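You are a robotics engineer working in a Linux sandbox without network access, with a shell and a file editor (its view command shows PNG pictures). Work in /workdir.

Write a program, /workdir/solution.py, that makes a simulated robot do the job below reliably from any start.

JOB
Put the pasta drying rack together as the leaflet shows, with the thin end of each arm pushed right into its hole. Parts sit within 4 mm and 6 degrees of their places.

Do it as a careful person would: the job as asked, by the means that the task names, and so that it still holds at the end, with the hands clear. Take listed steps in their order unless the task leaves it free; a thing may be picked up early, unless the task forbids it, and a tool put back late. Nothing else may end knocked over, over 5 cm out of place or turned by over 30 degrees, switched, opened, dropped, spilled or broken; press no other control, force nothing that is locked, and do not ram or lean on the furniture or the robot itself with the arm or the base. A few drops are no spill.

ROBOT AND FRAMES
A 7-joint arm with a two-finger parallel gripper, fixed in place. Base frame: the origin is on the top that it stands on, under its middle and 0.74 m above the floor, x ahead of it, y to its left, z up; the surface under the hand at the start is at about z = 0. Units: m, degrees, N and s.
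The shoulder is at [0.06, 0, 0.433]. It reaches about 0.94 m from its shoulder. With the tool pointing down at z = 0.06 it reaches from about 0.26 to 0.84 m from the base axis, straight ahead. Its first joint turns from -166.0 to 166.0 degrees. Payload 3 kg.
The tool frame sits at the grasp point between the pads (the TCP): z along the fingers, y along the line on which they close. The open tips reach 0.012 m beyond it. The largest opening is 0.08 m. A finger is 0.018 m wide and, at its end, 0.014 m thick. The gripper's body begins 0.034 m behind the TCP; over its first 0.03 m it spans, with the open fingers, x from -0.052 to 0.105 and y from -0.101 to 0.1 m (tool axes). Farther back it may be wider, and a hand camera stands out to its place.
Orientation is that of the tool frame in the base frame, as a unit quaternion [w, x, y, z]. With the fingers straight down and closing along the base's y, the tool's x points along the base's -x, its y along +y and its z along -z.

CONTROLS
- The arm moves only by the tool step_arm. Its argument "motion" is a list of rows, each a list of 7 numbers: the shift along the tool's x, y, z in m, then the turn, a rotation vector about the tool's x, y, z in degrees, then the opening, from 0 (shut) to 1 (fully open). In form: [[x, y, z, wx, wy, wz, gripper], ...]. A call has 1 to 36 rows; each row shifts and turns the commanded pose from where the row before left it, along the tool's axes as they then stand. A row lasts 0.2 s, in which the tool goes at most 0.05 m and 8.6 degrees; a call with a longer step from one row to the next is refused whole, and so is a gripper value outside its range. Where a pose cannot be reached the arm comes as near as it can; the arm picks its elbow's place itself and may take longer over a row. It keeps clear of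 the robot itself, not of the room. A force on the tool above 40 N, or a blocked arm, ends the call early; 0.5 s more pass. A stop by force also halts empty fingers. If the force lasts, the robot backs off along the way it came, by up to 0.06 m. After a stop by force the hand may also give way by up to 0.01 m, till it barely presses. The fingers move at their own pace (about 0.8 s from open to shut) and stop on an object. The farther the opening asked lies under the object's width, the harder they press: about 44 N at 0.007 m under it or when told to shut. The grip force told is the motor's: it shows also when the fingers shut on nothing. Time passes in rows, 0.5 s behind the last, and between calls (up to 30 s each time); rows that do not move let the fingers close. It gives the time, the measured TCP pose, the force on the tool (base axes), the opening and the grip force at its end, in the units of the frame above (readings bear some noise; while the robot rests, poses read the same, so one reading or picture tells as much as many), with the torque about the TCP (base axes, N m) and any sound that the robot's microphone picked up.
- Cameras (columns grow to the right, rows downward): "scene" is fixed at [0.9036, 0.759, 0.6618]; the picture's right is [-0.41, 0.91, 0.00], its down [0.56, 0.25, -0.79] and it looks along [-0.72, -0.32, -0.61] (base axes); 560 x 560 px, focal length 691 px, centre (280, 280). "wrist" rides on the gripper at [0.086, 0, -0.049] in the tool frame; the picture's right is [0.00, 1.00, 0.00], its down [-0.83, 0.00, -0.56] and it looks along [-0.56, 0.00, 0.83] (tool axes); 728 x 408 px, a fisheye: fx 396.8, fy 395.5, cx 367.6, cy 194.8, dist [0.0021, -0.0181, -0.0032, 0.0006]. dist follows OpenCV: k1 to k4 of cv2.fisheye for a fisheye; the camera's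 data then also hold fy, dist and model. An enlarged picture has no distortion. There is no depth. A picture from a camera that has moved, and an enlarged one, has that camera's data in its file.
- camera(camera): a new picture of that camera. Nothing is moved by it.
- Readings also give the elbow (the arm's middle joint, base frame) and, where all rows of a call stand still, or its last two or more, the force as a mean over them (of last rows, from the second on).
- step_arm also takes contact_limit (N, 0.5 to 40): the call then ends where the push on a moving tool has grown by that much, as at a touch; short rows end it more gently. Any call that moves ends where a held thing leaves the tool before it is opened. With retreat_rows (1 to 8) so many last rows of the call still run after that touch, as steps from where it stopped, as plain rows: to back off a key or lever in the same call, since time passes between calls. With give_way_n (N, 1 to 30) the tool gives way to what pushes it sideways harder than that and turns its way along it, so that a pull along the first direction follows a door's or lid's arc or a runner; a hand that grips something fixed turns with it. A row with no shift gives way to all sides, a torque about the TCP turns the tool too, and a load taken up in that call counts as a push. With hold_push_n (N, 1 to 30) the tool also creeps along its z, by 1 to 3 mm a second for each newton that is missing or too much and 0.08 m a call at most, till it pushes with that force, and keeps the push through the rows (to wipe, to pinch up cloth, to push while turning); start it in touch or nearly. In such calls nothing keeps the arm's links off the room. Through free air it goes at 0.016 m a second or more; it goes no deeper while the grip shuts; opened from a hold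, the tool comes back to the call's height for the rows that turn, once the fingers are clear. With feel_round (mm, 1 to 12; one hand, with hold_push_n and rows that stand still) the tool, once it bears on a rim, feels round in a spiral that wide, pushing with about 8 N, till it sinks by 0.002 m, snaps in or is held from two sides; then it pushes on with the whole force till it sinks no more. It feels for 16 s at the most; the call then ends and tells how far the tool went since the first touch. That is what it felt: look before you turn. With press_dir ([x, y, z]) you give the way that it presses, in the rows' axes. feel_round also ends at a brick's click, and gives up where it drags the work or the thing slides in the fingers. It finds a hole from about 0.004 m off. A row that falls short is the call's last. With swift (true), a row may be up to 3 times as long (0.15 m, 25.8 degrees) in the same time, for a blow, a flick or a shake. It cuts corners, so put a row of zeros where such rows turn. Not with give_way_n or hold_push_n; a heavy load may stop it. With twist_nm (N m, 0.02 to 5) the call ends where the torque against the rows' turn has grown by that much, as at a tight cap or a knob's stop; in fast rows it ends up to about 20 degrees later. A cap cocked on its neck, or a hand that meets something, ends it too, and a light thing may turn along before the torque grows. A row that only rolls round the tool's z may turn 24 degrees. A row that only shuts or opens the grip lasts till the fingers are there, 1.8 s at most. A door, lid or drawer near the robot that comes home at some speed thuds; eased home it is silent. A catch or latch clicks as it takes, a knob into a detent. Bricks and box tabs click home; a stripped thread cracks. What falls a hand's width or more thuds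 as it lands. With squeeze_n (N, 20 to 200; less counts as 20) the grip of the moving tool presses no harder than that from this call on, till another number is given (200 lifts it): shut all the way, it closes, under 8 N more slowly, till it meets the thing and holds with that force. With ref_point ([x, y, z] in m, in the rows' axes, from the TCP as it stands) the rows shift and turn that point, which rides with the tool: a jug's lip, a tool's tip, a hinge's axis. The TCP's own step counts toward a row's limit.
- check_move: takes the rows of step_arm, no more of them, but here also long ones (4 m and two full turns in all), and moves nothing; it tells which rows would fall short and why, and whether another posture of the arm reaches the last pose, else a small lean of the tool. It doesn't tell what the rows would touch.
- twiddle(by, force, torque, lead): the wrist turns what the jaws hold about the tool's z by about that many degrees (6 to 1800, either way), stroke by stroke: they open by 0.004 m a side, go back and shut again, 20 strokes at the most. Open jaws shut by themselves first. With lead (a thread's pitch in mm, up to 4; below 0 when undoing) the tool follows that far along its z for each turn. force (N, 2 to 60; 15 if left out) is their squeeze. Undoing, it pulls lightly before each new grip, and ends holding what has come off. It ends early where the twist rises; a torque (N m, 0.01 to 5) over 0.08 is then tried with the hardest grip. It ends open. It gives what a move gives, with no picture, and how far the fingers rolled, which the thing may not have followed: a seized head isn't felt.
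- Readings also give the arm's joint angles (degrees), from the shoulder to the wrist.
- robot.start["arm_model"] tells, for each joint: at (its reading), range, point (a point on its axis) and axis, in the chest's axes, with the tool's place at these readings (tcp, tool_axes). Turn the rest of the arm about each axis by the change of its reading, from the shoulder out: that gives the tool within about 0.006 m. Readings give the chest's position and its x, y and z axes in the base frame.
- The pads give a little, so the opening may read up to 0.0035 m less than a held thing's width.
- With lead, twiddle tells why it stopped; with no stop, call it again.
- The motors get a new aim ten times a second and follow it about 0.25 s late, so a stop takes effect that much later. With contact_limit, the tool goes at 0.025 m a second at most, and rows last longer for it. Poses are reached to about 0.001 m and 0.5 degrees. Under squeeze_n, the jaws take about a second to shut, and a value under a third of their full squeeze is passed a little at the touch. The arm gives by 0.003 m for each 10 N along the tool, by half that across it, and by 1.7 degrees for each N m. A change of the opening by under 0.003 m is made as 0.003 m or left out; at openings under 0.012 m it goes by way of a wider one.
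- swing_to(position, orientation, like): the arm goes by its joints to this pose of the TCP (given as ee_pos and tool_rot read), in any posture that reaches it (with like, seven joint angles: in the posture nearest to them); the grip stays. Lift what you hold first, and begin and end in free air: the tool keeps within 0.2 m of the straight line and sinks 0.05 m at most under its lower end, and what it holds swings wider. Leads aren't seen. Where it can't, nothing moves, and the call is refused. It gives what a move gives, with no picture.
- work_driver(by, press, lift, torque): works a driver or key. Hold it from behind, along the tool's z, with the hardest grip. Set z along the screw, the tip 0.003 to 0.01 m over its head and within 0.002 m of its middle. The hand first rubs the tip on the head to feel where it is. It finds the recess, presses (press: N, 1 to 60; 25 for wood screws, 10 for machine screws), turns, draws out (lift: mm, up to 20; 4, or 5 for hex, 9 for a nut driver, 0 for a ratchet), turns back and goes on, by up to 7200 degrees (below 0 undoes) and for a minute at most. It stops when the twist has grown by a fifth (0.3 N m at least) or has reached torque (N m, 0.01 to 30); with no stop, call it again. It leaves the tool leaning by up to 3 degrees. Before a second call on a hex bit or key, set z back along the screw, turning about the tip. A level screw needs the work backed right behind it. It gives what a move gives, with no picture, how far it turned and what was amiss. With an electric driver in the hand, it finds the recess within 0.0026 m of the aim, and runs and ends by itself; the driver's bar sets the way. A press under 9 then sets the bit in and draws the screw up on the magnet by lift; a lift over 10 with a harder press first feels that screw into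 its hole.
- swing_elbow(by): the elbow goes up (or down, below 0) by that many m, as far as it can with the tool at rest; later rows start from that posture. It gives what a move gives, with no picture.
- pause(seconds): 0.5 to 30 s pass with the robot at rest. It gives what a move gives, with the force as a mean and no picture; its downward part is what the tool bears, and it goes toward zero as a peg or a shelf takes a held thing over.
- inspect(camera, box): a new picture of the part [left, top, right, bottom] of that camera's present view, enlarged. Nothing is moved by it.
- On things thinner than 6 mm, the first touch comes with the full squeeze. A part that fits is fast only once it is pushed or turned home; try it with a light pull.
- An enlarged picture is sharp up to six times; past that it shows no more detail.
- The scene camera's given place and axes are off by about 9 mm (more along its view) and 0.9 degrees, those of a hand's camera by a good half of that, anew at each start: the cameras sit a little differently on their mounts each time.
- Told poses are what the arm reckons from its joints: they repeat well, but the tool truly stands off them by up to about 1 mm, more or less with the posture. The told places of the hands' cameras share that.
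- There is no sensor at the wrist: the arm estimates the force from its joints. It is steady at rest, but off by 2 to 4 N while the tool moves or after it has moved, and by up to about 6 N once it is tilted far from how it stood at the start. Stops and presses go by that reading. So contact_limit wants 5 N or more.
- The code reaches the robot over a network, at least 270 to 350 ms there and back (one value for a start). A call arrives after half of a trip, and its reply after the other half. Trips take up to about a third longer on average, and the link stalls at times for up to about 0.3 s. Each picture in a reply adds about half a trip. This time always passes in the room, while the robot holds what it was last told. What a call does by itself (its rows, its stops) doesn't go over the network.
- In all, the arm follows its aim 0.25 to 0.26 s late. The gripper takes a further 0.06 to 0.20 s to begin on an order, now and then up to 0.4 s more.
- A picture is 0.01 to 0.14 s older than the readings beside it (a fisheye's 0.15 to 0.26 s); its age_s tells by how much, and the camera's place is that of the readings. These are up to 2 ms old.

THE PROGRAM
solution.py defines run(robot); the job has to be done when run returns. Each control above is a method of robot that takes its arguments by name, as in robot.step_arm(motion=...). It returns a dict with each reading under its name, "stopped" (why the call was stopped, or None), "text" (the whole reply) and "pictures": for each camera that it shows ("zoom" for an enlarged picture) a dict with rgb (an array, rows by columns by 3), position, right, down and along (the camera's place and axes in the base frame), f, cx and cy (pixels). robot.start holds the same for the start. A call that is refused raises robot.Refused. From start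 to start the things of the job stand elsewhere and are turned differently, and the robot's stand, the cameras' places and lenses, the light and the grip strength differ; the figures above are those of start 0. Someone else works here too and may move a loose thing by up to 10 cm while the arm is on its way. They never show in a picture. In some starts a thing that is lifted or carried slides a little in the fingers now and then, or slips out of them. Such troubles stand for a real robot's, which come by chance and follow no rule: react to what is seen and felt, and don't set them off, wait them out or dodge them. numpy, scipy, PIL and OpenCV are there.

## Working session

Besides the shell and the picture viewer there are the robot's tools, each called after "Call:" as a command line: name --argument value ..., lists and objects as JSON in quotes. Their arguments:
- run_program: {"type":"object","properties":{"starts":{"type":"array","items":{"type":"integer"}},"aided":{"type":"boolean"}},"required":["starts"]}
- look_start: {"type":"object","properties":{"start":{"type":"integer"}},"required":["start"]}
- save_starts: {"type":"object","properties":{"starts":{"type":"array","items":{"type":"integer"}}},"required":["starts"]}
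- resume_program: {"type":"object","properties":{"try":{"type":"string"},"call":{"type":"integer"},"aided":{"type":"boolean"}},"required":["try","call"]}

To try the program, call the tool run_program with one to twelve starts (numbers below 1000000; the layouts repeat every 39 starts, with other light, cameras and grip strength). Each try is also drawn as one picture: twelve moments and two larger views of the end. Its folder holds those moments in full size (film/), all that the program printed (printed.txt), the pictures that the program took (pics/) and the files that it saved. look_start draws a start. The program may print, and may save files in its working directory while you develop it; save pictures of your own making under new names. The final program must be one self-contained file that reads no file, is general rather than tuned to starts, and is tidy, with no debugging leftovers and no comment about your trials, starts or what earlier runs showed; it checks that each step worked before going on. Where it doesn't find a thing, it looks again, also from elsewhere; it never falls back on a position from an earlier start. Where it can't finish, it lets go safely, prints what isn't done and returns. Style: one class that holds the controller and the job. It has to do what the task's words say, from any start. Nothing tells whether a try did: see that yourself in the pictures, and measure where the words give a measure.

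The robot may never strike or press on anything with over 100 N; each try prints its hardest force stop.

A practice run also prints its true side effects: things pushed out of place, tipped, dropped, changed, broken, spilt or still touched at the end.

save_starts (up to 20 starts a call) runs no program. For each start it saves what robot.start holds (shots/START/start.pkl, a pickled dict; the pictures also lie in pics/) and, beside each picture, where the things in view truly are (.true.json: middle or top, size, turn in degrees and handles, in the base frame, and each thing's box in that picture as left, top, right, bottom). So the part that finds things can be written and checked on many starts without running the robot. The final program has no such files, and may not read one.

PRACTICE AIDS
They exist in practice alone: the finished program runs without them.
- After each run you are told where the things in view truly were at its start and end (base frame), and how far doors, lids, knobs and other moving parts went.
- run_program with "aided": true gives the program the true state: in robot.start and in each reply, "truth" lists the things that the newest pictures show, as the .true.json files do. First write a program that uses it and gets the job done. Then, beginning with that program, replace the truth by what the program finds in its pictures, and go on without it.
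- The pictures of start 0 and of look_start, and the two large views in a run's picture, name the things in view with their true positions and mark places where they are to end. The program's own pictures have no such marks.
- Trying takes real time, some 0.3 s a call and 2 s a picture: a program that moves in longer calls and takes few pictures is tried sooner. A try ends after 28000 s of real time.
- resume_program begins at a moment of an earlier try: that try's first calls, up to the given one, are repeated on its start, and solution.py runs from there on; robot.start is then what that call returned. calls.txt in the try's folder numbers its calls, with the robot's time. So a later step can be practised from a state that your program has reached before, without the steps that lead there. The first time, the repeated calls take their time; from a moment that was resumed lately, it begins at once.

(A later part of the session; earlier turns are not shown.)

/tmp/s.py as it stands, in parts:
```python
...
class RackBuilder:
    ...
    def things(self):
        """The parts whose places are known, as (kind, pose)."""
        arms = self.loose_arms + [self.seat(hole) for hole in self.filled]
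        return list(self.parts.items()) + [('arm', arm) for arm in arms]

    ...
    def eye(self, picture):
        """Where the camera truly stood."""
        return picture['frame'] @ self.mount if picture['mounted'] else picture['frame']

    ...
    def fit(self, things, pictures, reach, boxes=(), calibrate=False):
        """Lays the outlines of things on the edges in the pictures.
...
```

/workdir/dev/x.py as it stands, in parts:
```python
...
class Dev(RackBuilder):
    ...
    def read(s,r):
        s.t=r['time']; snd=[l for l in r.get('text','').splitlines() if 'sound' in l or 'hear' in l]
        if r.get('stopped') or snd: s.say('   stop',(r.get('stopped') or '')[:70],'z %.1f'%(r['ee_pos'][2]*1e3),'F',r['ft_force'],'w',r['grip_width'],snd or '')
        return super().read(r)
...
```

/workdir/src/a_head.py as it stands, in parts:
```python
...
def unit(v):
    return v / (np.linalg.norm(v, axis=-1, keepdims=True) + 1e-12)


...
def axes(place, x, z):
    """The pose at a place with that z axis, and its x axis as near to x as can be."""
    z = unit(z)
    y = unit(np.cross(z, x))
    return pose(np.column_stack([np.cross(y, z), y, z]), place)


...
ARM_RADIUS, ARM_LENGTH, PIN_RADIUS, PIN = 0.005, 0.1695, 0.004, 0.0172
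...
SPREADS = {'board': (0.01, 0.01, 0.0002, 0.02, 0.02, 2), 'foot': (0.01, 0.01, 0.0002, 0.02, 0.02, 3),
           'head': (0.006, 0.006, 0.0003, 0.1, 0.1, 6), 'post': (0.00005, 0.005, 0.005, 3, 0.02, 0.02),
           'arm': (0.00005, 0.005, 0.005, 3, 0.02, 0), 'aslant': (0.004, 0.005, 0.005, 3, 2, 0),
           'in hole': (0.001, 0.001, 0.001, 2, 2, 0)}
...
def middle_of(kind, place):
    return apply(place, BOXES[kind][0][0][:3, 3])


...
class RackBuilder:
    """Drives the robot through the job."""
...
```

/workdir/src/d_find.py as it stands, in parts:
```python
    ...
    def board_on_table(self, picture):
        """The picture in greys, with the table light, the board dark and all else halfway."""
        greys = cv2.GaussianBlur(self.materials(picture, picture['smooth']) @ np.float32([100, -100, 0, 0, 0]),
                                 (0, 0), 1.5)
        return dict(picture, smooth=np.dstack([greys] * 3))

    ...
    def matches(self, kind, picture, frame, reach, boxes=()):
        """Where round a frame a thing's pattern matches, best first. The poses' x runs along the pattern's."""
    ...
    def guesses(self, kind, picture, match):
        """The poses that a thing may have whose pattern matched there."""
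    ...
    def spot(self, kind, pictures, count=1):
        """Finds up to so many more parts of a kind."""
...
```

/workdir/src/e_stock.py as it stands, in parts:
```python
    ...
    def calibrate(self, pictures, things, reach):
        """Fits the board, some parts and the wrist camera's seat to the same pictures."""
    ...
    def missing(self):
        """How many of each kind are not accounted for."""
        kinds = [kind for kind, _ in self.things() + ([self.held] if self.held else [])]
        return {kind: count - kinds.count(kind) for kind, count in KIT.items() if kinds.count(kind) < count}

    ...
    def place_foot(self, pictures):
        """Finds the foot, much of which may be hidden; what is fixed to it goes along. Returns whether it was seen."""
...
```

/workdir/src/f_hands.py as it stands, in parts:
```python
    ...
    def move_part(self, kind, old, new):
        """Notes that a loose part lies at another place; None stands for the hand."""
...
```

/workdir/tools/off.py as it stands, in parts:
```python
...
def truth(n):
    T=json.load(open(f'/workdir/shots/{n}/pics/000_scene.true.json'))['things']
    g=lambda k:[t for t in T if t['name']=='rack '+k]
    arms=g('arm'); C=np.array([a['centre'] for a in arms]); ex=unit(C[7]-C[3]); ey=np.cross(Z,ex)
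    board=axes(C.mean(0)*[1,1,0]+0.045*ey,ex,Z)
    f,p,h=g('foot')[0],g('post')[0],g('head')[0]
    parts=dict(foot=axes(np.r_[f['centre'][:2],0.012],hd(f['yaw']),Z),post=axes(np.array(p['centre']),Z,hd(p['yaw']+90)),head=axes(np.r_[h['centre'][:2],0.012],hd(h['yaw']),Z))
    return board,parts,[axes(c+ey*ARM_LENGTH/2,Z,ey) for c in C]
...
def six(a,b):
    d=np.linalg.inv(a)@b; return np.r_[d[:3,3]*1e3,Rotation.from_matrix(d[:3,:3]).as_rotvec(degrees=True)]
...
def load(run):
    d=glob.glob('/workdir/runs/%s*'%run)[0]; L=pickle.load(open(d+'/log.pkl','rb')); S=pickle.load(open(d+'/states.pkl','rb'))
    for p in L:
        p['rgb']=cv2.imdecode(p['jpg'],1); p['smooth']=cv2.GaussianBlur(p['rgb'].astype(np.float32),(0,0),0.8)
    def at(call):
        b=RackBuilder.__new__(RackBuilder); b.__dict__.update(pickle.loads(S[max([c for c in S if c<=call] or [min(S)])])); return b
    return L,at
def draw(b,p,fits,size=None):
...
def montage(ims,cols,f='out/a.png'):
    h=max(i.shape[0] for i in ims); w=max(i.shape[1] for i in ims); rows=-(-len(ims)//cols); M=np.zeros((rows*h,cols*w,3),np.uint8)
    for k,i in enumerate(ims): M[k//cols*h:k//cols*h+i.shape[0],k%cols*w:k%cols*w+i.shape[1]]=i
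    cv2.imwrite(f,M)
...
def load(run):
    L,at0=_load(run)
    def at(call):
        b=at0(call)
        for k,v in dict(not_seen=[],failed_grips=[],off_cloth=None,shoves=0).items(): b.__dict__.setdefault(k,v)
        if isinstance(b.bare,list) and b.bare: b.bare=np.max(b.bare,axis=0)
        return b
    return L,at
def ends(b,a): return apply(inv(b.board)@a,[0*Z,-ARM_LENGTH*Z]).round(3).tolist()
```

```bash
cd /workdir && cat src/c_vision.py src/d_find.py
```

```text
    # ---- Pictures ----

    @staticmethod
    def camera_pose(picture):
        return pose(np.column_stack([picture[key] for key in ('right', 'down', 'along')]), picture['position'])

    def keep(self, picture, mounted=True):
        """Adds the camera's pose, the hand's state and a smoothed copy to a picture.

        The wrist camera's pose is derived from the tool's, so that what is seen agrees with what is commanded.
        """
        frame = self.tool @ self.wrist if mounted else self.camera_pose(picture)
        smooth = cv2.GaussianBlur(picture['rgb'].astype(np.float32), (0, 0), 0.8)
        return dict(picture, frame=frame, smooth=smooth, width=self.width, load=self.held, mounted=mounted)

    def picture(self):
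        return self.keep(self.robot.camera(camera='wrist')['pictures']['wrist'])

    def zoom(self, points, border=0.008):
        """An enlarged wrist picture of the part of the view that shows these points."""
        seen = apply(np.linalg.inv(self.tool @ self.wrist @ self.mount), points)
        pixels = self.project(self.lens, seen)
        size = np.array(self.lens['rgb'].shape[1::-1])
        reach = np.ptp(np.clip(pixels, 0, size), axis=0).max() / 2 + border * self.lens['f'] / seen[:, 2].mean()
        reach = np.clip(reach, 40, size[1] / 2)
        middle = np.clip((pixels.min(0) + pixels.max(0)) / 2, reach, size - reach)
        box = np.r_[middle - reach, middle + reach].round().astype(int).tolist()
        return self.keep(self.robot.inspect(camera='wrist', box=box)['pictures']['zoom'])

    def eye(self, picture):
        """Where the camera truly stood."""
        return picture['frame'] @ self.mount if picture['mounted'] else picture['frame']

    def hand_in(self, picture):
        return picture['frame'] @ np.linalg.inv(self.wrist)

    @staticmethod
    def project(picture, points):
        """Pixels of points given in the camera's frame."""
        flat = points[..., :2] / np.maximum(points[..., 2:], 1e-4)
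        if 'dist' in picture:
            radius = np.linalg.norm(flat, axis=-1, keepdims=True) + 1e-9
            angle = np.arctan(radius)
            flat = flat * angle * np.polyval([*picture['dist'][::-1], 1], angle ** 2) / radius
        return flat * [picture['f'], picture.get('fy', picture['f'])] + [picture['cx'] - 0.5, picture['cy'] - 0.5]

    def in_sight(self, picture, points, boxes=()):
        """Which points lie in the picture with neither the hand nor one of the boxes before them."""
        eye = self.eye(picture)
        seen = apply(np.linalg.inv(eye), points)
        pixels = self.project(picture, seen)
        clear = (seen[:, 2] > 0.015) & ((pixels > 3) & (pixels < np.array(picture['rgb'].shape[1::-1]) - 4)).all(1)
        boxes = list(boxes)
        if picture['mounted']:
            for side, (y, z, half) in itertools.product((-1, 1), FINGER_BOXES):
                frame = self.hand_in(picture) @ shift(0, side * (picture['width'] / 2 + y), z)
                boxes.append((frame, half, 0.0015))
            if picture['load']:
                kind, grip = picture['load']
                boxes += self.boxes([(kind, self.hand_in(picture) @ grip)], 0.001)
        for frame, half, padding in boxes:
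            back = np.linalg.inv(frame)
            origin = apply(back, eye[:3, 3])
            rays = apply(back, points) - origin + 1e-12
            hits = (np.array([-1, 1])[:, None, None] * (np.array(half) + padding) - origin) / rays
            enter, leave = hits.min(0).max(1), hits.max(0).min(1)
            clear &= (enter > leave) | (enter > 1) | (leave < 0)
        return clear

    # ---- Measuring parts by their outlines ----

    def outline(self, picture, kind, place, fine=True):
        """Points along a part's outline in its own frame, their normals in the picture, and which are on its rim."""
        view = np.linalg.inv(self.eye(picture)) @ place
        near = fine and np.linalg.norm(view[:3, 3]) < picture['f'] / 4000
        pieces = [apply(view, corners) for corners in SHAPES[kind] + FACES.get(kind, []) * int(near)]
        solids = set(range(len(SHAPES[kind])))
        flats = [np.float32(piece[:, :2] / np.maximum(piece[:, 2:], 0.002)) for piece in pieces]
        hulls = [cv2.convexHull(flat, returnPoints=False).ravel() for flat in flats]
        points, normals, rims = [], [], []
        for k, (piece, hull) in enumerate(zip(pieces, hulls)):
            first, along = piece[hull], piece[np.roll(hull, -1)] - piece[hull]
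            lengths = np.linalg.norm(self.project(picture, first + along) - self.project(picture, first), axis=1)
            ends = np.r_[0, np.cumsum(np.minimum(lengths, 3000) + 1e-6)]
            side, share = np.divmod(np.interp(np.arange(2, ends[-1], 5), ends, np.arange(len(ends))), 1)
            side = side.astype(int)
            on = first[side] + share[:, None] * along[side]
            tangent = unit(self.project(picture, on + 1e-4 * unit(along[side])) - self.project(picture, on))
            outer = np.ones(len(on), bool)
            for other in solids - {k} if k in solids else ():
                ring = flats[other][hulls[other]]
                out = unit((np.roll(ring, -1, 0) - ring)[:, ::-1] * [1, -1])
                outer &= (((on[:, :2] / on[:, 2:])[:, None] - ring) * out).sum(2).max(1) > 2 / picture['f']
            points.append(on[outer])
            normals.append(tangent[outer, ::-1] * [1, -1])
            rims += [k in solids] * outer.sum()
        return apply(np.linalg.inv(view), np.vstack(points)), np.vstack(normals), np.array(rims, bool)

    @staticmethod
    def edges(picture, pixels, normals, reach, on_table):
        """How far along each normal the best edge lies, in pixels, and whether there is one.

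        On the pale table an arm's shadow stands out more than the arm, so there the hue counts most.
        """
        steps = np.arange(-reach - 1.5, reach + 1.6, 0.5)
        profile = 0
        for aside in (-1.5, 0, 1.5):
            spots = np.float32(pixels[:, None] + steps[:, None] * normals[:, None]
                               + aside * normals[:, None, ::-1] * [1, -1])
            profile += cv2.remap(picture['smooth'], spots[..., 0], spots[..., 1], cv2.INTER_CUBIC,
                                 borderMode=cv2.BORDER_REPLICATE) / 3
        warmth = profile[..., 0] - profile[..., 2]
        warmth *= WARMTH_WEIGHT / (profile[..., 0] + profile[..., 2] + 30) if on_table else 1.4
        profile = np.dstack([profile, warmth])
        strength, steps = np.linalg.norm(profile[:, 2:] - profile[:, :-2], axis=2), steps[1:-1]
        left, here, right = strength[:, :-2], strength[:, 1:-1], strength[:, 2:]
        score = here * ((here >= left) & (here > right)) * np.exp(-0.5 * (steps[1:-1] / reach) ** 2)
        best = np.arange(len(pixels)), score.argmax(1)
        bend = np.minimum(left[best] - 2 * here[best] + right[best], -1e-6)
        return steps[1:-1][best[1]] + 0.25 * (left[best] - right[best]) / bend, score[best] > 4

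    def fit(self, things, pictures, reach, boxes=(), calibrate=False):
        """Lays the outlines of things on the edges in the pictures.

        Each thing is (kind, guessed pose, spread), the spread being how far the guess may be
        off along and about its own axes (m, degrees). With calibrate, the wrist camera's seat
        is fitted too. Returns for each thing its pose, its support (the share of its outline
        that lies on edges) and how many points of that outline are in sight.
        """
        spreads = np.array([spread for _, _, spread in things] + [MOUNT_SPREAD], float)
        spreads[:, 3:] = np.radians(spreads[:, 3:])
        spreads = spreads.ravel() * np.repeat([1] * len(things) + [calibrate], 6)
        moves, mount, fine = np.zeros((len(things) + 1, 6)), self.mount, reach < 0.001
        for reach in [*np.geomspace(reach, 0.0006, 2 + int(np.log2(reach / 0.0004))), 0.0004, 0.0004]:
            rows, misses, support = [], [], np.zeros((len(things), 2))
            for (k, (kind, guess, _)), picture in itertools.product(enumerate(things), pictures):
                place = guess @ nudge(moves[k])
                points, normals, on_rim = self.outline(picture, kind, place, fine)
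                shown = self.in_sight(picture, apply(place, points), boxes)
                if shown.sum() < 5:
                    continue
                view = np.linalg.inv(self.eye(picture)) @ place
                points, normals, seen = points[shown], normals[shown], apply(view, points[shown])
                pixels = self.project(picture, seen)
                window = max(2.0, reach * picture['f'] / np.median(np.linalg.norm(seen, axis=1)))
                miss, found = self.edges(picture, pixels, normals, window, kind == 'arm' and guess[2, 3] < BOARD_TOP)
                support[k] += np.exp(-(2 * miss[found] / window) ** 2).sum(), on_rim[shown].sum()
                slope = np.column_stack([((self.project(picture, seen + 1e-6 * way) - pixels) * normals).sum(1) / 1e-6
                                         for way in np.eye(3)])
                own = slope @ view[:3, :3]
                row = np.zeros((len(miss), len(moves), 6))
                row[:, k] = np.c_[own, np.cross(points, own)]
                row[:, -1] = -np.c_[slope, np.cross(seen, slope)] * picture['mounted']
                rows.append(row[found].reshape(-1, len(spreads)) * spreads / (window / 4))
                misses.append(miss[found] / (window / 4))
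            if not rows:
                break
            rows, misses = np.vstack(rows), np.concatenate(misses)
            so_far, step = moves.ravel() / np.maximum(spreads, 1e-12), np.zeros(len(spreads))
            for softness in (4, 2, 1, 1, 1, 1):
                weighted = rows.T * 0.15 / (1 + ((rows @ step - misses) / softness) ** 2)
                step = np.linalg.solve(weighted @ rows + np.eye(len(step)), weighted @ misses - so_far)
            moves += (step * spreads).reshape(-1, 6)
            self.mount = mount @ nudge(moves[-1])
        return [(guess @ nudge(move), hits / max(count, 30), max(count, 30))
                for (_, guess, _), move, (hits, count) in zip(things, moves, support)]

    # ---- Finding things by their colours ----

    def along_sight(self, picture, points, height):
        """The points slid along their lines of sight to that height."""
        eye = self.eye(picture)[:3, 3]
        return eye + (points - eye) * (eye[2] - height) / (eye[2] - points[..., 2:])

    @staticmethod
    def materials(picture, colours):
        """How much each of some colours from a picture looks like table, board, pale and dark wood and cloth."""
        sample = np.log(picture['smooth'][::4, ::4].reshape(-1, 3) + 2)
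        low, high = np.percentile(sample[:, 1], [55, 85])
        white = np.median(sample[(sample[:, 1] >= low) & (sample[:, 1] <= high)], axis=0)
        red, green, blue = (np.log(colours + 2) - white).transpose(2, 0, 1)
        warmth = red - blue
        wood = ramp(warmth, 0.15, 0.3) * ramp(green - blue, 0.08, 0.16) * ramp(red - green, -0.1, 0)
        pale = ramp(green + 4 * (2 * green - red - blue), -0.6, -0.2)
        table = ramp(np.abs(warmth), 0.2, 0.1) * ramp(green, -0.6, -0.35)
        board = ramp(warmth, -0.06, -0.14) * ramp(green, -1.5, -1.1) * ramp(green - blue, 0.1, 0)
        cloth = ramp(green - red, 0.1, 0.2) * ramp(green - blue, 0.05, 0.15)
        return np.float32(np.dstack([table, board, wood * pale, wood * (1 - pale), cloth]))

    def board_on_table(self, picture):
        """The picture in greys, with the table light, the board dark and all else halfway."""
        greys = cv2.GaussianBlur(self.materials(picture, picture['smooth']) @ np.float32([100, -100, 0, 0, 0]),
                                 (0, 0), 1.5)
        return dict(picture, smooth=np.dstack([greys] * 3))

    def chart(self, picture, frame, reach, cell, boxes=()):
        """Maps of the materials that show on a square of a level plane."""
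        side = np.arange(-round(reach / cell), round(reach / cell) + 1) * cell
        points = apply(frame, np.dstack([*np.meshgrid(side, side), np.zeros((len(side),) * 2)]))
        pixels = np.float32(self.project(picture, apply(np.linalg.inv(self.eye(picture)), points)))
        shown = self.in_sight(picture, self.along_sight(picture, points.reshape(-1, 3), 0), boxes)
        colours = cv2.remap(picture['smooth'], pixels[..., 0], pixels[..., 1], cv2.INTER_LINEAR)
        return self.materials(picture, colours) * shown.reshape(len(side), -1, 1)

    @staticmethod
    def search(maps, cell, pattern, angles):
        """How well a pattern matches the maps at each cell, and at which angle it does best."""
        reach = max(np.hypot(*np.abs(np.reshape(box, (2, 2))).max(1)) for box, _ in pattern)
        x, y = np.meshgrid(*[np.arange(-int(reach / cell) - 1, int(reach / cell) + 2) * cell] * 2)
        best, best_angle = np.full(maps.shape[:2], -np.inf), np.zeros(maps.shape[:2])
        for angle in angles:
            c, s = np.cos(np.radians(angle)), np.sin(np.radians(angle))
            u, v, kernel = c * x + s * y, c * y - s * x, 0
            for (left, right, near, far), weights in pattern:
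                inside = ramp(np.minimum(np.minimum(u - left, right - u), np.minimum(v - near, far - v)),
                              -cell / 2, cell / 2)
                kernel += np.float32(inside[..., None] / inside.sum() * weights)
            score = sum(cv2.filter2D(maps[..., k], -1, kernel[..., k], borderType=cv2.BORDER_CONSTANT)
                        for k in range(4) if kernel[..., k].any())
            best_angle[score > best], best = angle, np.maximum(score, best)
        return best, best_angle

    def matches(self, kind, picture, frame, reach, boxes=()):
        """Where round a frame a thing's pattern matches, best first. The poses' x runs along the pattern's."""
        height, cell, angles = SEARCHES[kind]
        frame = frame @ shift(Z * height)
        score, angle = self.search(self.chart(picture, frame, reach, cell, boxes), cell, PATTERNS[kind], angles)
        rows, columns = np.nonzero((score >= cv2.dilate(score, np.ones((5, 5)))) & (score > 0.5))
        middle = len(score) // 2
        return [frame @ shift((c - middle) * cell, (r - middle) * cell, 0) @ turn(Z, angle[r, c])
                for r, c in sorted(zip(rows, columns), key=lambda spot: -score[spot])]

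    def floors(self, point):
        """The heights of what a part may be resting on at a point, the likeliest first."""
        x, y, _ = apply(np.linalg.inv(self.board), point)
        on_foot = 'foot' in self.parts and np.abs(
            apply(np.linalg.inv(self.parts['foot']), point)[:2]).max() < FOOT_HALF + 0.015
        outside = max(abs(x) - BOARD_HALF[0], abs(y) - BOARD_HALF[1])
        options = [(BOARD_TOP + FOOT_HEIGHT, on_foot), (RAIL_TOP, 0.12 < abs(x) < 0.31 and -0.15 < y < 0.06),
                   (BOARD_TOP, outside < 0.015), (0, outside > -0.015)]
        return [height for height, possible in options if possible]

    def lays(self, picture, match, radius, half):
        """How a bar may lie whose pattern matched there, as middle and direction.

        Either it is level, or one end is down and the other just so high that it clears what is under it.
        """
        middle, along = match[:3, 3], match[:3, 0]
        lays = [(self.along_sight(picture, middle, floor + radius), along) for floor in self.floors(middle)]
        spots = np.linspace(-half, half, 30)
        lays = [(at, way) for at, way in lays
                if self.room((at + spots[:, None] * way).T[None], radius, self.rails()) > -0.004]
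        pale = self.chart(picture, match, 0.16, 0.002)[80, :, 2] > 0.3
        run = np.flatnonzero(np.cumsum(~pale) == np.sum(~pale[:81]))
        ends = middle + 0.002 * (run[[0, -1], None] - 79.5) * along
        props = [(self.board, (*BOARD_HALF, BOARD_TOP), 0)] + self.rails() + self.boxes(
            [(kind, place) for kind, place in self.things()
             if kind == 'foot' or np.linalg.norm((middle_of(kind, place) - middle)[:2]) > 0.02])
        for low, high in (ends, ends[::-1]) if len(run) > 30 else ():
            for floor in self.floors(low):
                start = self.along_sight(picture, low, floor + radius)
                ways = unit(self.along_sight(picture, high, start[2] + np.arange(0, 0.12, 0.003)[:, None]) - start)
                first = np.argmax(self.room(start[:, None] + ways[..., None] * (spots + half), radius, props) > -0.002)
                lays += [(start + half * ways[first], ways[first])] * int(first > 0)
        return lays

    def guesses(self, kind, picture, match):
        """The poses that a thing may have whose pattern matched there."""
        middle, along = match[:3, 3], match[:3, 0]
        if kind in ('board', 'foot'):
            return [axes(middle * [1, 1, 0] + Z * BOARD_TOP * (kind == 'foot'), along, Z)]
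        if kind == 'head':
            return [axes(self.along_sight(picture, middle, floor + 0.028) - 0.028 * Z, along, Z) @ turn(Z, yaw)
                    for floor in self.floors(middle) for yaw in (0, 15, 30)]
        if kind == 'post':
            return [axes(at, Z, way) for at, way in self.lays(picture, match, POST_HALF, POST_REACH)]
        return [axes(at, Z, sign * way) @ shift(Z * ARM_LENGTH / 2)
                for at, way in self.lays(picture, match, ARM_RADIUS, ARM_LENGTH / 2) for sign in (1, -1)]

    def best_fit(self, kind, guesses, pictures, reach, spread, boxes=()):
        """Of the fits from several guesses, the likeliest first, the one that explains most, and its support."""
        fits = [self.fit([(kind, guess, spread)], pictures, reach, boxes)[0] for guess in guesses]
        merits = [(support - 0.35 - 0.002 * rank) * count for rank, (_, support, count) in enumerate(fits)]
        return fits[np.argmax(merits)][:2] if fits else (None, 0)

    def fit_lying(self, kind, guesses, pictures, reach, boxes=()):
        """The best fit of a loose part: flat on what is known to be under it, unless it clearly lies otherwise."""
        if kind not in ('post', 'arm'):
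            return self.best_fit(kind, guesses, pictures, reach, SPREADS[kind], boxes)
        flat = self.best_fit(kind, [guess for guess in guesses if abs(guess[2, 2]) < 0.02], pictures, reach,
                             SPREADS[kind], boxes)
        free = flat if flat[1] > 0.75 else self.best_fit(kind, guesses, pictures, reach, SPREADS['aslant'], boxes)
        if free[1] < flat[1] + 0.08:
            return flat
        height, tilt = middle_of(kind, free[0])[2], abs(free[0][2, 2]) * ARM_LENGTH / 2
        differs = flat[0] is None or abs(height - middle_of(kind, flat[0])[2]) + tilt > 0.007
        sunk = max(0, ARM_RADIUS + tilt - height)
        return (shift(sunk * Z) @ free[0], free[1]) if differs and sunk < (0.004 if flat[1] > 0.5 else 0.009) else flat

    def spot(self, kind, pictures, count=1):
        """Finds up to so many more parts of a kind."""
        found = []
        for picture in pictures:
            known = [(k, place) for k, place in self.things() if kind != 'foot' and (k != 'foot' or kind == 'head')]
            masks = self.boxes(known + [(kind, place) for place in found], 0.002)
            masks.append((self.board @ LEAFLET_BOX[0], LEAFLET_BOX[1], -0.01))
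            matches = [match for match in self.matches(kind, picture, self.board @ shift(0, -0.1, 0), 0.6, masks)
                       if TABLE_Y[0] < apply(np.linalg.inv(self.board), match[:3, 3])[1] < TABLE_Y[1]]
            for match in matches[:count + 3]:
                place, support = self.fit_lying(kind, self.guesses(kind, picture, match), pictures, 0.006,
                                                self.boxes(known))
                others = [middle_of(k, other) for k, other in known + [(kind, place) for place in found] if k == kind]
                if (support > 0.5 and not self.is_phantom(kind, place)
                        and all(np.linalg.norm(middle_of(kind, place) - other) > 0.006 for other in others)):
                    found.append(place)
                if len(found) == count:
                    return found
        return found

    def view(self, target, distance, facing, spread=180, lean=0):
        """Moves so that the wrist camera sees a point from that distance, if it can.

        The camera's side of the hand points toward `facing`, give or take `spread`, and
        the line of sight leans that way by about `lean`.
        """
        sight = self.wrist[:3, 3] + distance * turn(Y, -SIGHT)[:3, 2]
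        poses, costs = [], []
        for yaw, pitch, bank in itertools.product(range(-150, 181, 30), (0, -15, 12), (0, -15, 15, -30, 30)):
            if abs(yaw) <= spread or (spread == 0 and yaw == 180):
                down = turn(Z, facing + yaw) @ turn(X, 180)
                poses.append([shift(target) @ down @ turn(X, bank) @ turn(Y, SIGHT + lean + pitch) @ shift(-sight)])
                costs.append(abs(pitch) / 20 + abs(bank) / 25 + (abs(yaw) / 120 if 0 < spread < 180 else 0))
        return self.go(poses, costs, least=0.02) is not None
```

```bash
cd /workdir && sed -n 30,56p runs/047_start131/trace.txt | cut -c1-200; cat tools/lm.py; python3 - <<'E'
exec(open('tools/off.py').read())
L,at=load('047_start131')
for k,p in enumerate(L[:13]): print(k,p['call'],p['mounted'],p['frame'][:3,3],p['frame'][:3,2],p['frame'][:3,0],p.get('age_s'))
b=at(13); print(b.board); print([ends(b,a) for a in b.loose_arms])
T=pickle.load(open('runs/047_start131/truth.pkl','rb'))
seen=set()
for n,k,t in T[:60]:
    f=[(a[5:],np.round(c,4).tolist(),y) for a,c,y in t if 'foot' in a]
    if str(f) not in seen: seen.add(str(f)); print(n,k,f)
print([np.round(middle_of('arm',a),4).tolist() for a in b.loose_arms]); print([c for a,c,y in T[0][2] if 'arm' in a]); print(b.parts['foot'])
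E
```

```text
[52 108s p12]    fit take_stock arm 0.60 [ 9.9  0.7 -3.7 -0.3 -1.3  0. ]
[52 108s p12]    fit take_stock arm 0.66 [-0.   0.2 -1.6  0.2  0.   0. ]
[52 108s p12]    fit take_stock arm 0.73 [-2.6  0.  -3.3  0.2  0.7  0. ]
[52 108s p12]    fit take_stock arm 0.70 [-8.5  2.2  1.8  0.7  2.4  0. ]
[52 108s p12]    fit take_stock arm 0.65 [-0.   0.7 -0.8 -0.1  0.  -0. ]
[52 108s p12]    fit take_stock arm 0.70 [-2.2  0.8 -2.  -0.1  0.5 -0. ]
[52 108s p12]    fit take_stock arm 0.72 [-1.2  0.  -1.3 -0.3  1.6 -0. ]
[52 108s p12]    fit take_stock arm 0.51 [-0.  -0.6  1.1 -0.3  0.   0. ]
[52 108s p12]    fit take_stock arm 0.82 [-10.6   2.5  -3.7   0.6   2.3   0. ]
[52 108s p12]    stock ['foot', 'head', 'post'] 8 fixed set() set() mount [ 1.6 -1.3 -3.2  0.8 -0.8 -0.4]
[52 108s p12] take_hold post
[57 119s p13]    fit look_closely post 0.92 [-0.   2.3  5.   0.   0.   0. ]
[57 119s p13]    held True 0.0437 None [-0.18  0.1   0.03]
[57 119s p13] take_hold post
[60 123s p14]    fit look_closely post 0.88 [-0. -0.  0. -0. -0. -0.]
[63 131s p14]    held True 0.0257 [19.  0. 14.  0. 66.  0.] [-0.19  0.11  0.03]
[64 133s p14] mount_post
[68 140s p15]    fit measure_load post 0.78 [-0.3  0.   0.   0.3  0.1 -0. ]
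[68 140s p15]    fit measure_load post 0.78 [-0.3  0.  -0.3  0.3 -0.   0. ]
[68 140s p15]    fit measure_load post 0.79 [ 0.   0.   3.6  0.   0.  -0. ]
[68 140s p15]    fit measure_load post 0.79 [-0.  0.  0.  0.  0.  0.]
[68 140s p15]    fit mount_post foot 0.96 [-0.7  0.1  0.1  0.   0.  -0.1]
[72 147s p16]    fit measure_load post 0.89 [-0.8  0.1  0.   0.4  0.5  0. ]
[72 147s p16] feel_end
[74 155s p16]    stop stopped in row 26: the force on the tool changed by as much as was ask z 169.2 F [-0.8, 1.5, 0.2] w 0.0257 
[75 157s p16]    grip [ 6.3  0.   8.1  0.  65.8  0. ]
[75 157s p16] press_on
# lm.py cols size run:pic ...
exec(open('tools/off.py').read())
ims=[]; R={}
for a in sys.argv[3:]:
    run,ks=a.split(':'); L,at=load(run)
    for i in map(int,ks.split(',')):
        p=L[i-1]; b=at(p['call']); b.mount=p['mount'] if p['call']>9 else at(12).mount
        im=draw(b,p,p.get('fits',[]),int(sys.argv[2])); cv2.putText(im,'%s:%d'%(run[-2:],i),(4,16),0,0.55,(0,255,255),1); ims.append(im)
montage(ims,int(sys.argv[1]))
0 1 False [0.045 1.059 0.92 ] [ 0.259 -0.497 -0.828] [-0.887 -0.462  0.   ] 0.038
1 5 True [0.278 0.519 0.48 ] [ 0.075  0.007 -0.997] [-0.05   0.999  0.003] 0.176
2 9 True [0.239 0.688 0.35 ] [ 0.008 -0.072 -0.997] [0.999 0.054 0.004] 0.173
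3 13 True [0.257 0.348 0.35 ] [-0.002  0.075 -0.997] [-0.999 -0.054 -0.002] 0.163
4 18 True [0.383 0.749 0.166] [ 0.007 -0.179 -0.984] [ 0.998  0.058 -0.004] 0.163
5 21 True [0.384 0.754 0.166] [ 0.007 -0.179 -0.984] [ 0.998  0.058 -0.004] 0.17
6 29 True [0.241 0.533 0.309] [-0.063  0.041 -0.997] [-0.5   -0.866 -0.004] 0.174
7 33 True [0.385 0.759 0.161] [ 0.006 -0.176 -0.984] [ 0.998  0.055 -0.004] 0.179
8 42 True [0.282 0.534 0.48 ] [-0.071 -0.005 -0.997] [ 0.059 -0.998  0.001] 0.159
9 45 True [0.243 0.701 0.35 ] [ 0.003 -0.073 -0.997] [ 0.998  0.057 -0.001] 0.183
10 49 True [0.262 0.362 0.349] [-0.002  0.079 -0.997] [-0.998 -0.057 -0.003] 0.159
11 52 True [0.231 0.553 0.451] [ 0.242 -0.123 -0.963] [-0.45  -0.893  0.001] 0.155
12 57 True [0.382 0.756 0.166] [ 0.015 -0.181 -0.983] [0.998 0.056 0.004] 0.187
None
[]
1 camera [('foot', [0.242, 0.535, 0.029], -87.0)]
16 swing_to [('foot', [0.292, 0.521, 0.029], -87.0)]
[]
[[0.24, 0.679, 0.029], [0.238, 0.724, 0.029], [0.236, 0.769, 0.029], [0.234, 0.814, 0.029], [0.254, 0.39, 0.029], [0.256, 0.345, 0.029], [0.258, 0.3, 0.029], [0.26, 0.255, 0.029]]Traceback (most recent call last):
  File "<stdin>", line 10, in <module>
KeyError: 'foot'
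```

```bash
cd /workdir && python3 - <<'E'
exec(open('tools/off.py').read())
L,at=load('047_start131')
S=pickle.load(open('runs/047_start131/states.pkl','rb')); print(sorted(S)[:8])
b=at(18); print(b.board, six(np.eye(4),b.mount))
print([np.round(middle_of('arm',a),4).tolist() for a in b.loose_arms])
for m,name in ((at(18).mount,'first'),(at(38).mount,'centred')):
    b.mount=m; print(name)
    for k in (1,2,3,8,9,10):
        out=[]
        for a in b.loose_arms:
            r,s,n=b.fit([('arm',a,SPREADS['arm'])],[L[k]],0.004)[0]
            d=(middle_of('arm',r)-middle_of('arm',a))*1e3
            out.append('(%4.1f %4.1f %.2f)'%(d[0],d[1],s) if n>30 else '       -        ')
        print(k,*out)
# recalibrate with all
for pics in ([1,2,3],[8,9,10],[1,2,3,8,9,10]):
    b=at(18); th=[('board',b.board)]+[('arm',a) for a in b.loose_arms]
    f=b.fit([(k,p,SPREADS[k]) for k,p in th],[L[k] for k in pics],0.004,calibrate=True)
    print(pics,six(np.eye(4),b.mount),[round(x[1],2) for x in f], middle_of('arm',f[1][0]))
E
```

```text
[0, 18, 25, 29, 38, 57, 64, 84]
[[ 0.057  0.998  0.     0.292]
 [-0.998  0.057  0.     0.534]
 [ 0.    -0.     1.    -0.   ]
 [ 0.     0.     0.     1.   ]] [ 0.385 -1.274 -3.221  0.816 -0.575 -0.39 ]
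[[0.2608, 0.3447, 0.0365], [0.2638, 0.3012, 0.0375], [0.254, 0.3885, 0.0361], [0.2356, 0.7246, 0.0213], [0.2285, 0.8169, 0.0208], [0.2374, 0.6788, 0.0227], [0.2309, 0.7705, 0.021], [0.2663, 0.2573, 0.038]]
first
1 (-0.2  0.4 0.81) (-0.4  0.2 0.74) (-0.2  0.5 0.83) ( 0.7  0.1 0.73) ( 0.9 -0.2 0.65) ( 0.4  0.0 0.62) ( 1.4  0.1 0.79) (-0.4  0.2 0.76)
2        -                -                -         (-0.6 -0.3 0.85) ( 1.1 -0.1 0.59) ( 0.4 -0.2 0.87) ( 0.6 -0.2 0.92)        -        
3 (-0.5  0.3 0.88) (-0.7  0.3 0.83) (-0.6  0.3 0.80)        -                -                -                -         (-0.7  0.3 0.92)
8 (-0.0  5.0 0.80) (-0.3  4.8 0.71) ( 0.3 -0.6 0.26) (-0.7  4.4 0.83) ( 0.4  4.0 0.74) ( 0.2  4.1 0.73) ( 1.1  4.3 0.80) (-0.3  5.0 0.77)
9        -                -                -         (-1.7 -0.6 0.90) ( 0.1 -0.7 0.73) (-0.6 -0.5 0.93) (-0.2 -0.3 0.85)        -        
10 ( 0.2  1.0 0.77) ( 0.1  0.7 0.74) (-0.1  0.9 0.83)        -                -                -                -         ( 0.4  1.1 0.81)
centred
1 (-0.2 -0.1 0.82) (-0.5 -0.4 0.75) (-0.1  0.0 0.83) ( 0.7 -0.5 0.73) ( 1.2 -1.1 0.66) ( 0.7 -0.5 0.62) ( 1.9 -0.7 0.79) (-0.6 -0.6 0.77)
2        -                -                -         (-0.7 -0.3 0.85) ( 1.1 -0.1 0.59) ( 0.3 -0.2 0.87) ( 0.6 -0.2 0.92)        -        
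3 (-0.5  0.3 0.88) (-0.7  0.3 0.83) (-0.7  0.3 0.80)        -                -                -                -         (-0.8  0.3 0.92)
8 ( 0.9 -4.6 0.45) ( 0.3 -4.9 0.42) ( 0.3 -4.5 0.71) (-0.9  5.0 0.82) ( 0.2  4.9 0.76) (-0.0  4.6 0.72) ( 2.9  1.4 0.45) ( 1.6 -5.0 0.49)
9        -                -                -         (-1.6 -0.6 0.90) (-0.3 -0.7 0.73) (-0.6 -0.5 0.93) (-0.2 -0.3 0.85)        -        
10 ( 0.3  1.0 0.77) (-0.0  0.7 0.73) (-0.2  0.9 0.82)        -                -                -                -         ( 0.4  1.1 0.80)
[1, 2, 3] [-0.035 -1.838 -3.489  0.749 -0.545 -0.473] [np.float64(0.89), np.float64(0.85), np.float64(0.8), np.float64(0.81), np.float64(0.8), np.float64(0.61), np.float64(0.76), np.float64(0.85), np.float64(0.85)] [0.261 0.345 0.037]
[8, 9, 10] [ 4.388 -2.829 -3.543  0.593 -0.566  0.953] [np.float64(0.84), np.float64(0.78), np.float64(0.73), np.float64(0.81), np.float64(0.83), np.float64(0.73), np.float64(0.83), np.float64(0.81), np.float64(0.75)] [0.256 0.345 0.036]
[1, 2, 3, 8, 9, 10] [-2.596 -2.914 -3.747  0.623 -0.199 -0.656] [np.float64(0.81), np.float64(0.6), np.float64(0.61), np.float64(0.63), np.float64(0.65), np.float64(0.52), np.float64(0.65), np.float64(0.68), np.float64(0.61)] [0.262 0.345 0.037]
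```

```bash
cd /workdir && python3 - <<'E'
exec(open('tools/off.py').read())
L,at=load('047_start131')
T=pickle.load(open('runs/047_start131/truth.pkl','rb'))
C=np.array([c for a,c,y in T[0][2] if 'arm' in a]); ex=unit(C[7]-C[3]); ey=np.cross(Z,ex)
board=axes(C.mean(0)*[1,1,0]+0.045*ey,ex,Z); print(board)
b=at(18); m0=b.mount
arms=[axes(c+ey*ARM_LENGTH/2,Z,ey) for c in C]
zero=(0,)*6
for pics in ([1],[2],[3],[8],[9],[10],[1,2,3],[8,9,10]):
    b.mount=m0; th=[('board',board,(0.001,0.001,0,0,0,0.1))]+[('arm',a,(0,0.0003,0.0005,0.1,0,0)) for a in arms]
    for reach in (0.006,0.003): f=b.fit(th,[L[k] for k in pics],reach,calibrate=True)
    print(pics,six(np.eye(4),b.mount).round(2),np.round([x[1] for x in f],2))
print([six(np.eye(4),p['mount']).round(2) for p in L[1:5]])
# replay first calibration
for rough in (at(18).board,):
    b=at(18); b.mount=np.eye(4); b.board=rough
    P=L[1:4]
    for match in b.matches('board', P[0], b.board, 0.45)[:1]: b.board=b.guesses('board',P[0],match)[0]
    print('match',six(board,b.board))
    b.calibrate([b.board_on_table(p) for p in P],[],0.025); print(six(board,b.board),six(np.eye(4),b.mount))
    b.calibrate(P,[],0.004); print(six(board,b.board),six(np.eye(4),b.mount))
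    ims=[draw(b,p,[('board',b.board)]+[('arm',a) for a in arms],408) for p in P]
    montage(ims,2)
E
```

```text
[[ 0.046  0.999  0.     0.292]
 [-0.999  0.046  0.     0.537]
 [ 0.    -0.     1.     0.   ]
 [ 0.     0.     0.     1.   ]]
[1] [ 2.31 -2.47 -3.36  0.73 -0.56  0.27] [0.95 0.62 0.7  0.76 0.63 0.86 0.85 0.8  0.83]
[2] [ 2.97 -2.03 -4.11  0.71 -0.82  0.17] [0.93 0.84 0.84 0.91 0.62 0.   0.   0.   0.  ]
[3] [ 0.94 -1.91 -4.16  0.67 -0.37  0.3 ] [0.89 0.   0.   0.   0.   0.91 0.96 0.92 0.94]
[8] [ 1.83 -1.46 -3.34  0.74 -0.55  0.28] [0.93 0.68 0.78 0.76 0.73 0.87 0.83 0.78 0.84]
[9] [ 2.7  -1.27 -4.02  0.83 -0.64  0.25] [0.92 0.91 0.91 0.86 0.68 0.   0.   0.   0.  ]
[10] [ 1.88 -1.5  -4.04  0.78 -0.47  0.32] [0.86 0.   0.   0.   0.   0.91 0.9  0.89 0.93]
[1, 2, 3] [ 1.35 -1.82 -3.55  0.76 -0.48  0.25] [0.92 0.75 0.78 0.83 0.6  0.88 0.91 0.86 0.89]
[8, 9, 10] [ 3.05 -2.65 -3.71  0.62 -0.66  0.23] [0.89 0.81 0.85 0.82 0.69 0.86 0.85 0.83 0.87]
[array([0., 0., 0., 0., 0., 0.]), array([0., 0., 0., 0., 0., 0.]), array([0., 0., 0., 0., 0., 0.]), array([ 0.39, -1.27, -3.22,  0.82, -0.58, -0.39])]
match [-5.884  8.025  0.     0.     0.     0.633]
[ 0.321 -0.066 -0.002 -0.002 -0.006  0.351] [-0.9   -1.878 -4.195  0.73  -0.344 -0.123]
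[ 2.384  0.064 -0.001 -0.002 -0.005  0.807] [-0.456 -2.022 -3.591  0.729 -0.518 -0.566]
```

View /workdir/out/a.png

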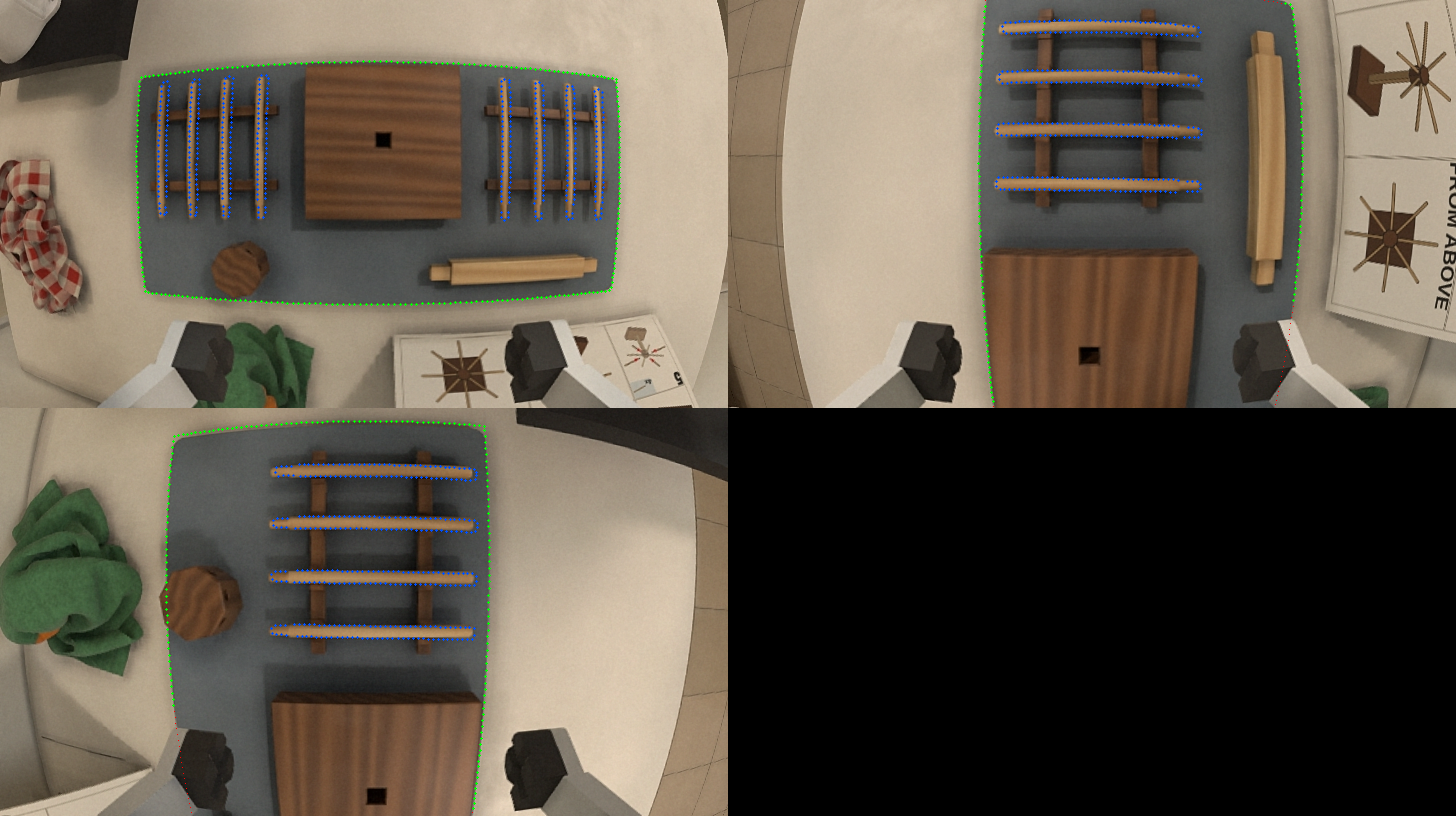

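```bash
cd /workdir && cat > tools/cal2.py <<'E'
exec(open('tools/off.py').read())
import os
for d in sorted(glob.glob('runs/04[67]_start*'))[int(sys.argv[1])::2]:
    run=os.path.basename(d); L=pickle.load(open(d+'/log.pkl','rb'))[:4]; S=pickle.load(open(d+'/states.pkl','rb'))
    for p in L:
        p['rgb']=cv2.imdecode(p['jpg'],1); p['smooth']=cv2.GaussianBlur(p['rgb'].astype(np.float32),(0,0),0.8)
    T=pickle.load(open(d+'/truth.pkl','rb'))
    C=np.array([c for a,c,y in T[0][2] if 'arm' in a])
    if len(C)<8: print(run,'few'); continue
    ex=unit(C[7]-C[3]); ey=np.cross(Z,ex); board=axes(C.mean(0)*[1,1,0]+0.045*ey,ex,Z)
    out=[]
    for variant in (0,1):
        b=RackBuilder.__new__(RackBuilder); b.__dict__.update(pickle.loads(S[sorted(S)[1]]))
        b.mount=np.eye(4); b.parts={}; b.loose_arms=[]; b.held=None; P=L[1:4]
        for match in b.matches('board', P[0], b.board, 0.45)[:1]: b.board=b.guesses('board',P[0],match)[0]
        b.calibrate([b.board_on_table(p) for p in P],[],0.025); b.calibrate(P,[],0.004)
        y0=six(board,b.board)[5]
        b.place_foot(P)
        if variant: b.calibrate(P,b.things(),0.003); b.place_foot(P)
        y1=six(board,b.board)[5]
        for kind,count in b.missing().items():
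            for place in b.spot(kind,P,count): b.move_part(kind,None,place)
        b.calibrate(P,b.things(),0.003)
        z=[abs(middle_of('arm',a)[2]-0.029)*1e3 for a in b.loose_arms]
        e=[np.linalg.norm(C-middle_of('arm',a),axis=1).min()*1e3 for a in b.loose_arms]
        out.append('yaw %5.2f %5.2f %5.2f n%d z%.1f e%.1f'%(y0,y1,six(board,b.board)[5],len(z),max(z),max(e)))
    print(run,' | '.join(out),flush=True)
E
(OMP_NUM_THREADS=1 python3 tools/cal2.py 0 > out/c0.txt 2>&1 &); OMP_NUM_THREADS=1 python3 tools/cal2.py 1 > out/c1.txt 2>&1; sleep 20; cat out/c0.txt out/c1.txt | sort
```

```text
046_start109 yaw  0.10  0.10 -0.09 n8 z5.5 e6.6 | yaw  0.10 -0.06 -0.10 n8 z0.0 e0.7
046_start110 yaw -0.13 -0.13 -0.08 n8 z0.0 e1.1 | yaw -0.13 -0.12 -0.08 n8 z0.0 e1.2
046_start111 yaw  0.04  0.04  0.04 n8 z0.0 e1.7 | yaw  0.04  0.04  0.04 n8 z0.0 e1.6
046_start112 yaw -0.04 -0.04 -0.21 n8 z0.0 e1.5 | yaw -0.04 -0.29 -0.24 n8 z0.0 e1.7
046_start113 yaw  0.15  0.15  0.10 n8 z0.0 e1.7 | yaw  0.15  0.18  0.11 n8 z0.0 e1.9
046_start114 yaw  0.14  0.14  0.05 n8 z0.0 e1.5 | yaw  0.14  0.06  0.04 n8 z0.0 e1.1
046_start115 yaw  0.15  0.15  0.06 n8 z0.0 e1.6 | yaw  0.15  0.09  0.06 n8 z0.0 e1.3
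046_start116 yaw  0.14  0.14  0.07 n8 z0.0 e0.9 | yaw  0.14  0.05  0.07 n8 z0.0 e0.7
046_start117 yaw -0.39 -0.39 -0.08 n8 z5.7 e6.6 | yaw -0.39 -0.08 -0.05 n8 z0.0 e1.4
046_start118 yaw -0.04 -0.04 -0.24 n8 z7.9 e8.7 | yaw -0.04 -0.52 -0.54 n8 z0.0 e2.7
046_start119 yaw -0.19 -0.19 -0.22 n8 z0.0 e2.3 | yaw -0.19 -0.25 -0.23 n8 z0.0 e2.6
046_start120 yaw -0.14 -0.14 -0.14 n8 z0.0 e1.7 | yaw -0.14 -0.10 -0.14 n8 z0.0 e1.6
047_start121 yaw -0.11 -0.11 -0.03 n8 z6.3 e7.5 | yaw -0.11 -0.09 -0.06 n8 z0.0 e1.5
047_start122 yaw  0.01  0.01  0.01 n8 z0.0 e1.1 | yaw  0.01  0.02  0.01 n8 z0.0 e1.1
047_start123 yaw  0.31  0.31  0.21 n8 z0.0 e1.9 | yaw  0.31  0.16  0.20 n8 z0.0 e1.3
047_start124 yaw -0.21 -0.21 -0.06 n8 z0.0 e1.9 | yaw -0.21 -0.05 -0.05 n8 z0.0 e1.1
047_start125 yaw  0.18  0.18 -0.01 n8 z0.0 e0.9 | yaw  0.18 -0.01 -0.03 n8 z0.0 e0.6
047_start126 yaw -0.45 -0.45 -0.37 n8 z0.0 e2.7 | yaw -0.45 -0.40 -0.37 n8 z0.0 e2.5
047_start127 yaw -0.19 -0.19 -0.00 n8 z6.1 e7.6 | yaw -0.19  0.01  0.03 n8 z0.0 e1.0
047_start128 yaw -0.39 -0.39 -0.21 n8 z0.0 e2.6 | yaw -0.39 -0.21 -0.20 n8 z0.0 e1.7
047_start129 yaw -0.43 -0.43 -0.28 n8 z0.0 e2.5 | yaw -0.43 -0.25 -0.27 n8 z0.0 e1.6
047_start130 yaw  0.37  0.37  0.13 n8 z0.0 e2.7 | yaw  0.37  0.14  0.11 n8 z0.0 e1.7
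047_start132 yaw  0.02  0.02  0.01 n8 z0.0 e1.6 | yaw  0.02  0.01  0.01 n8 z0.0 e1.2
```

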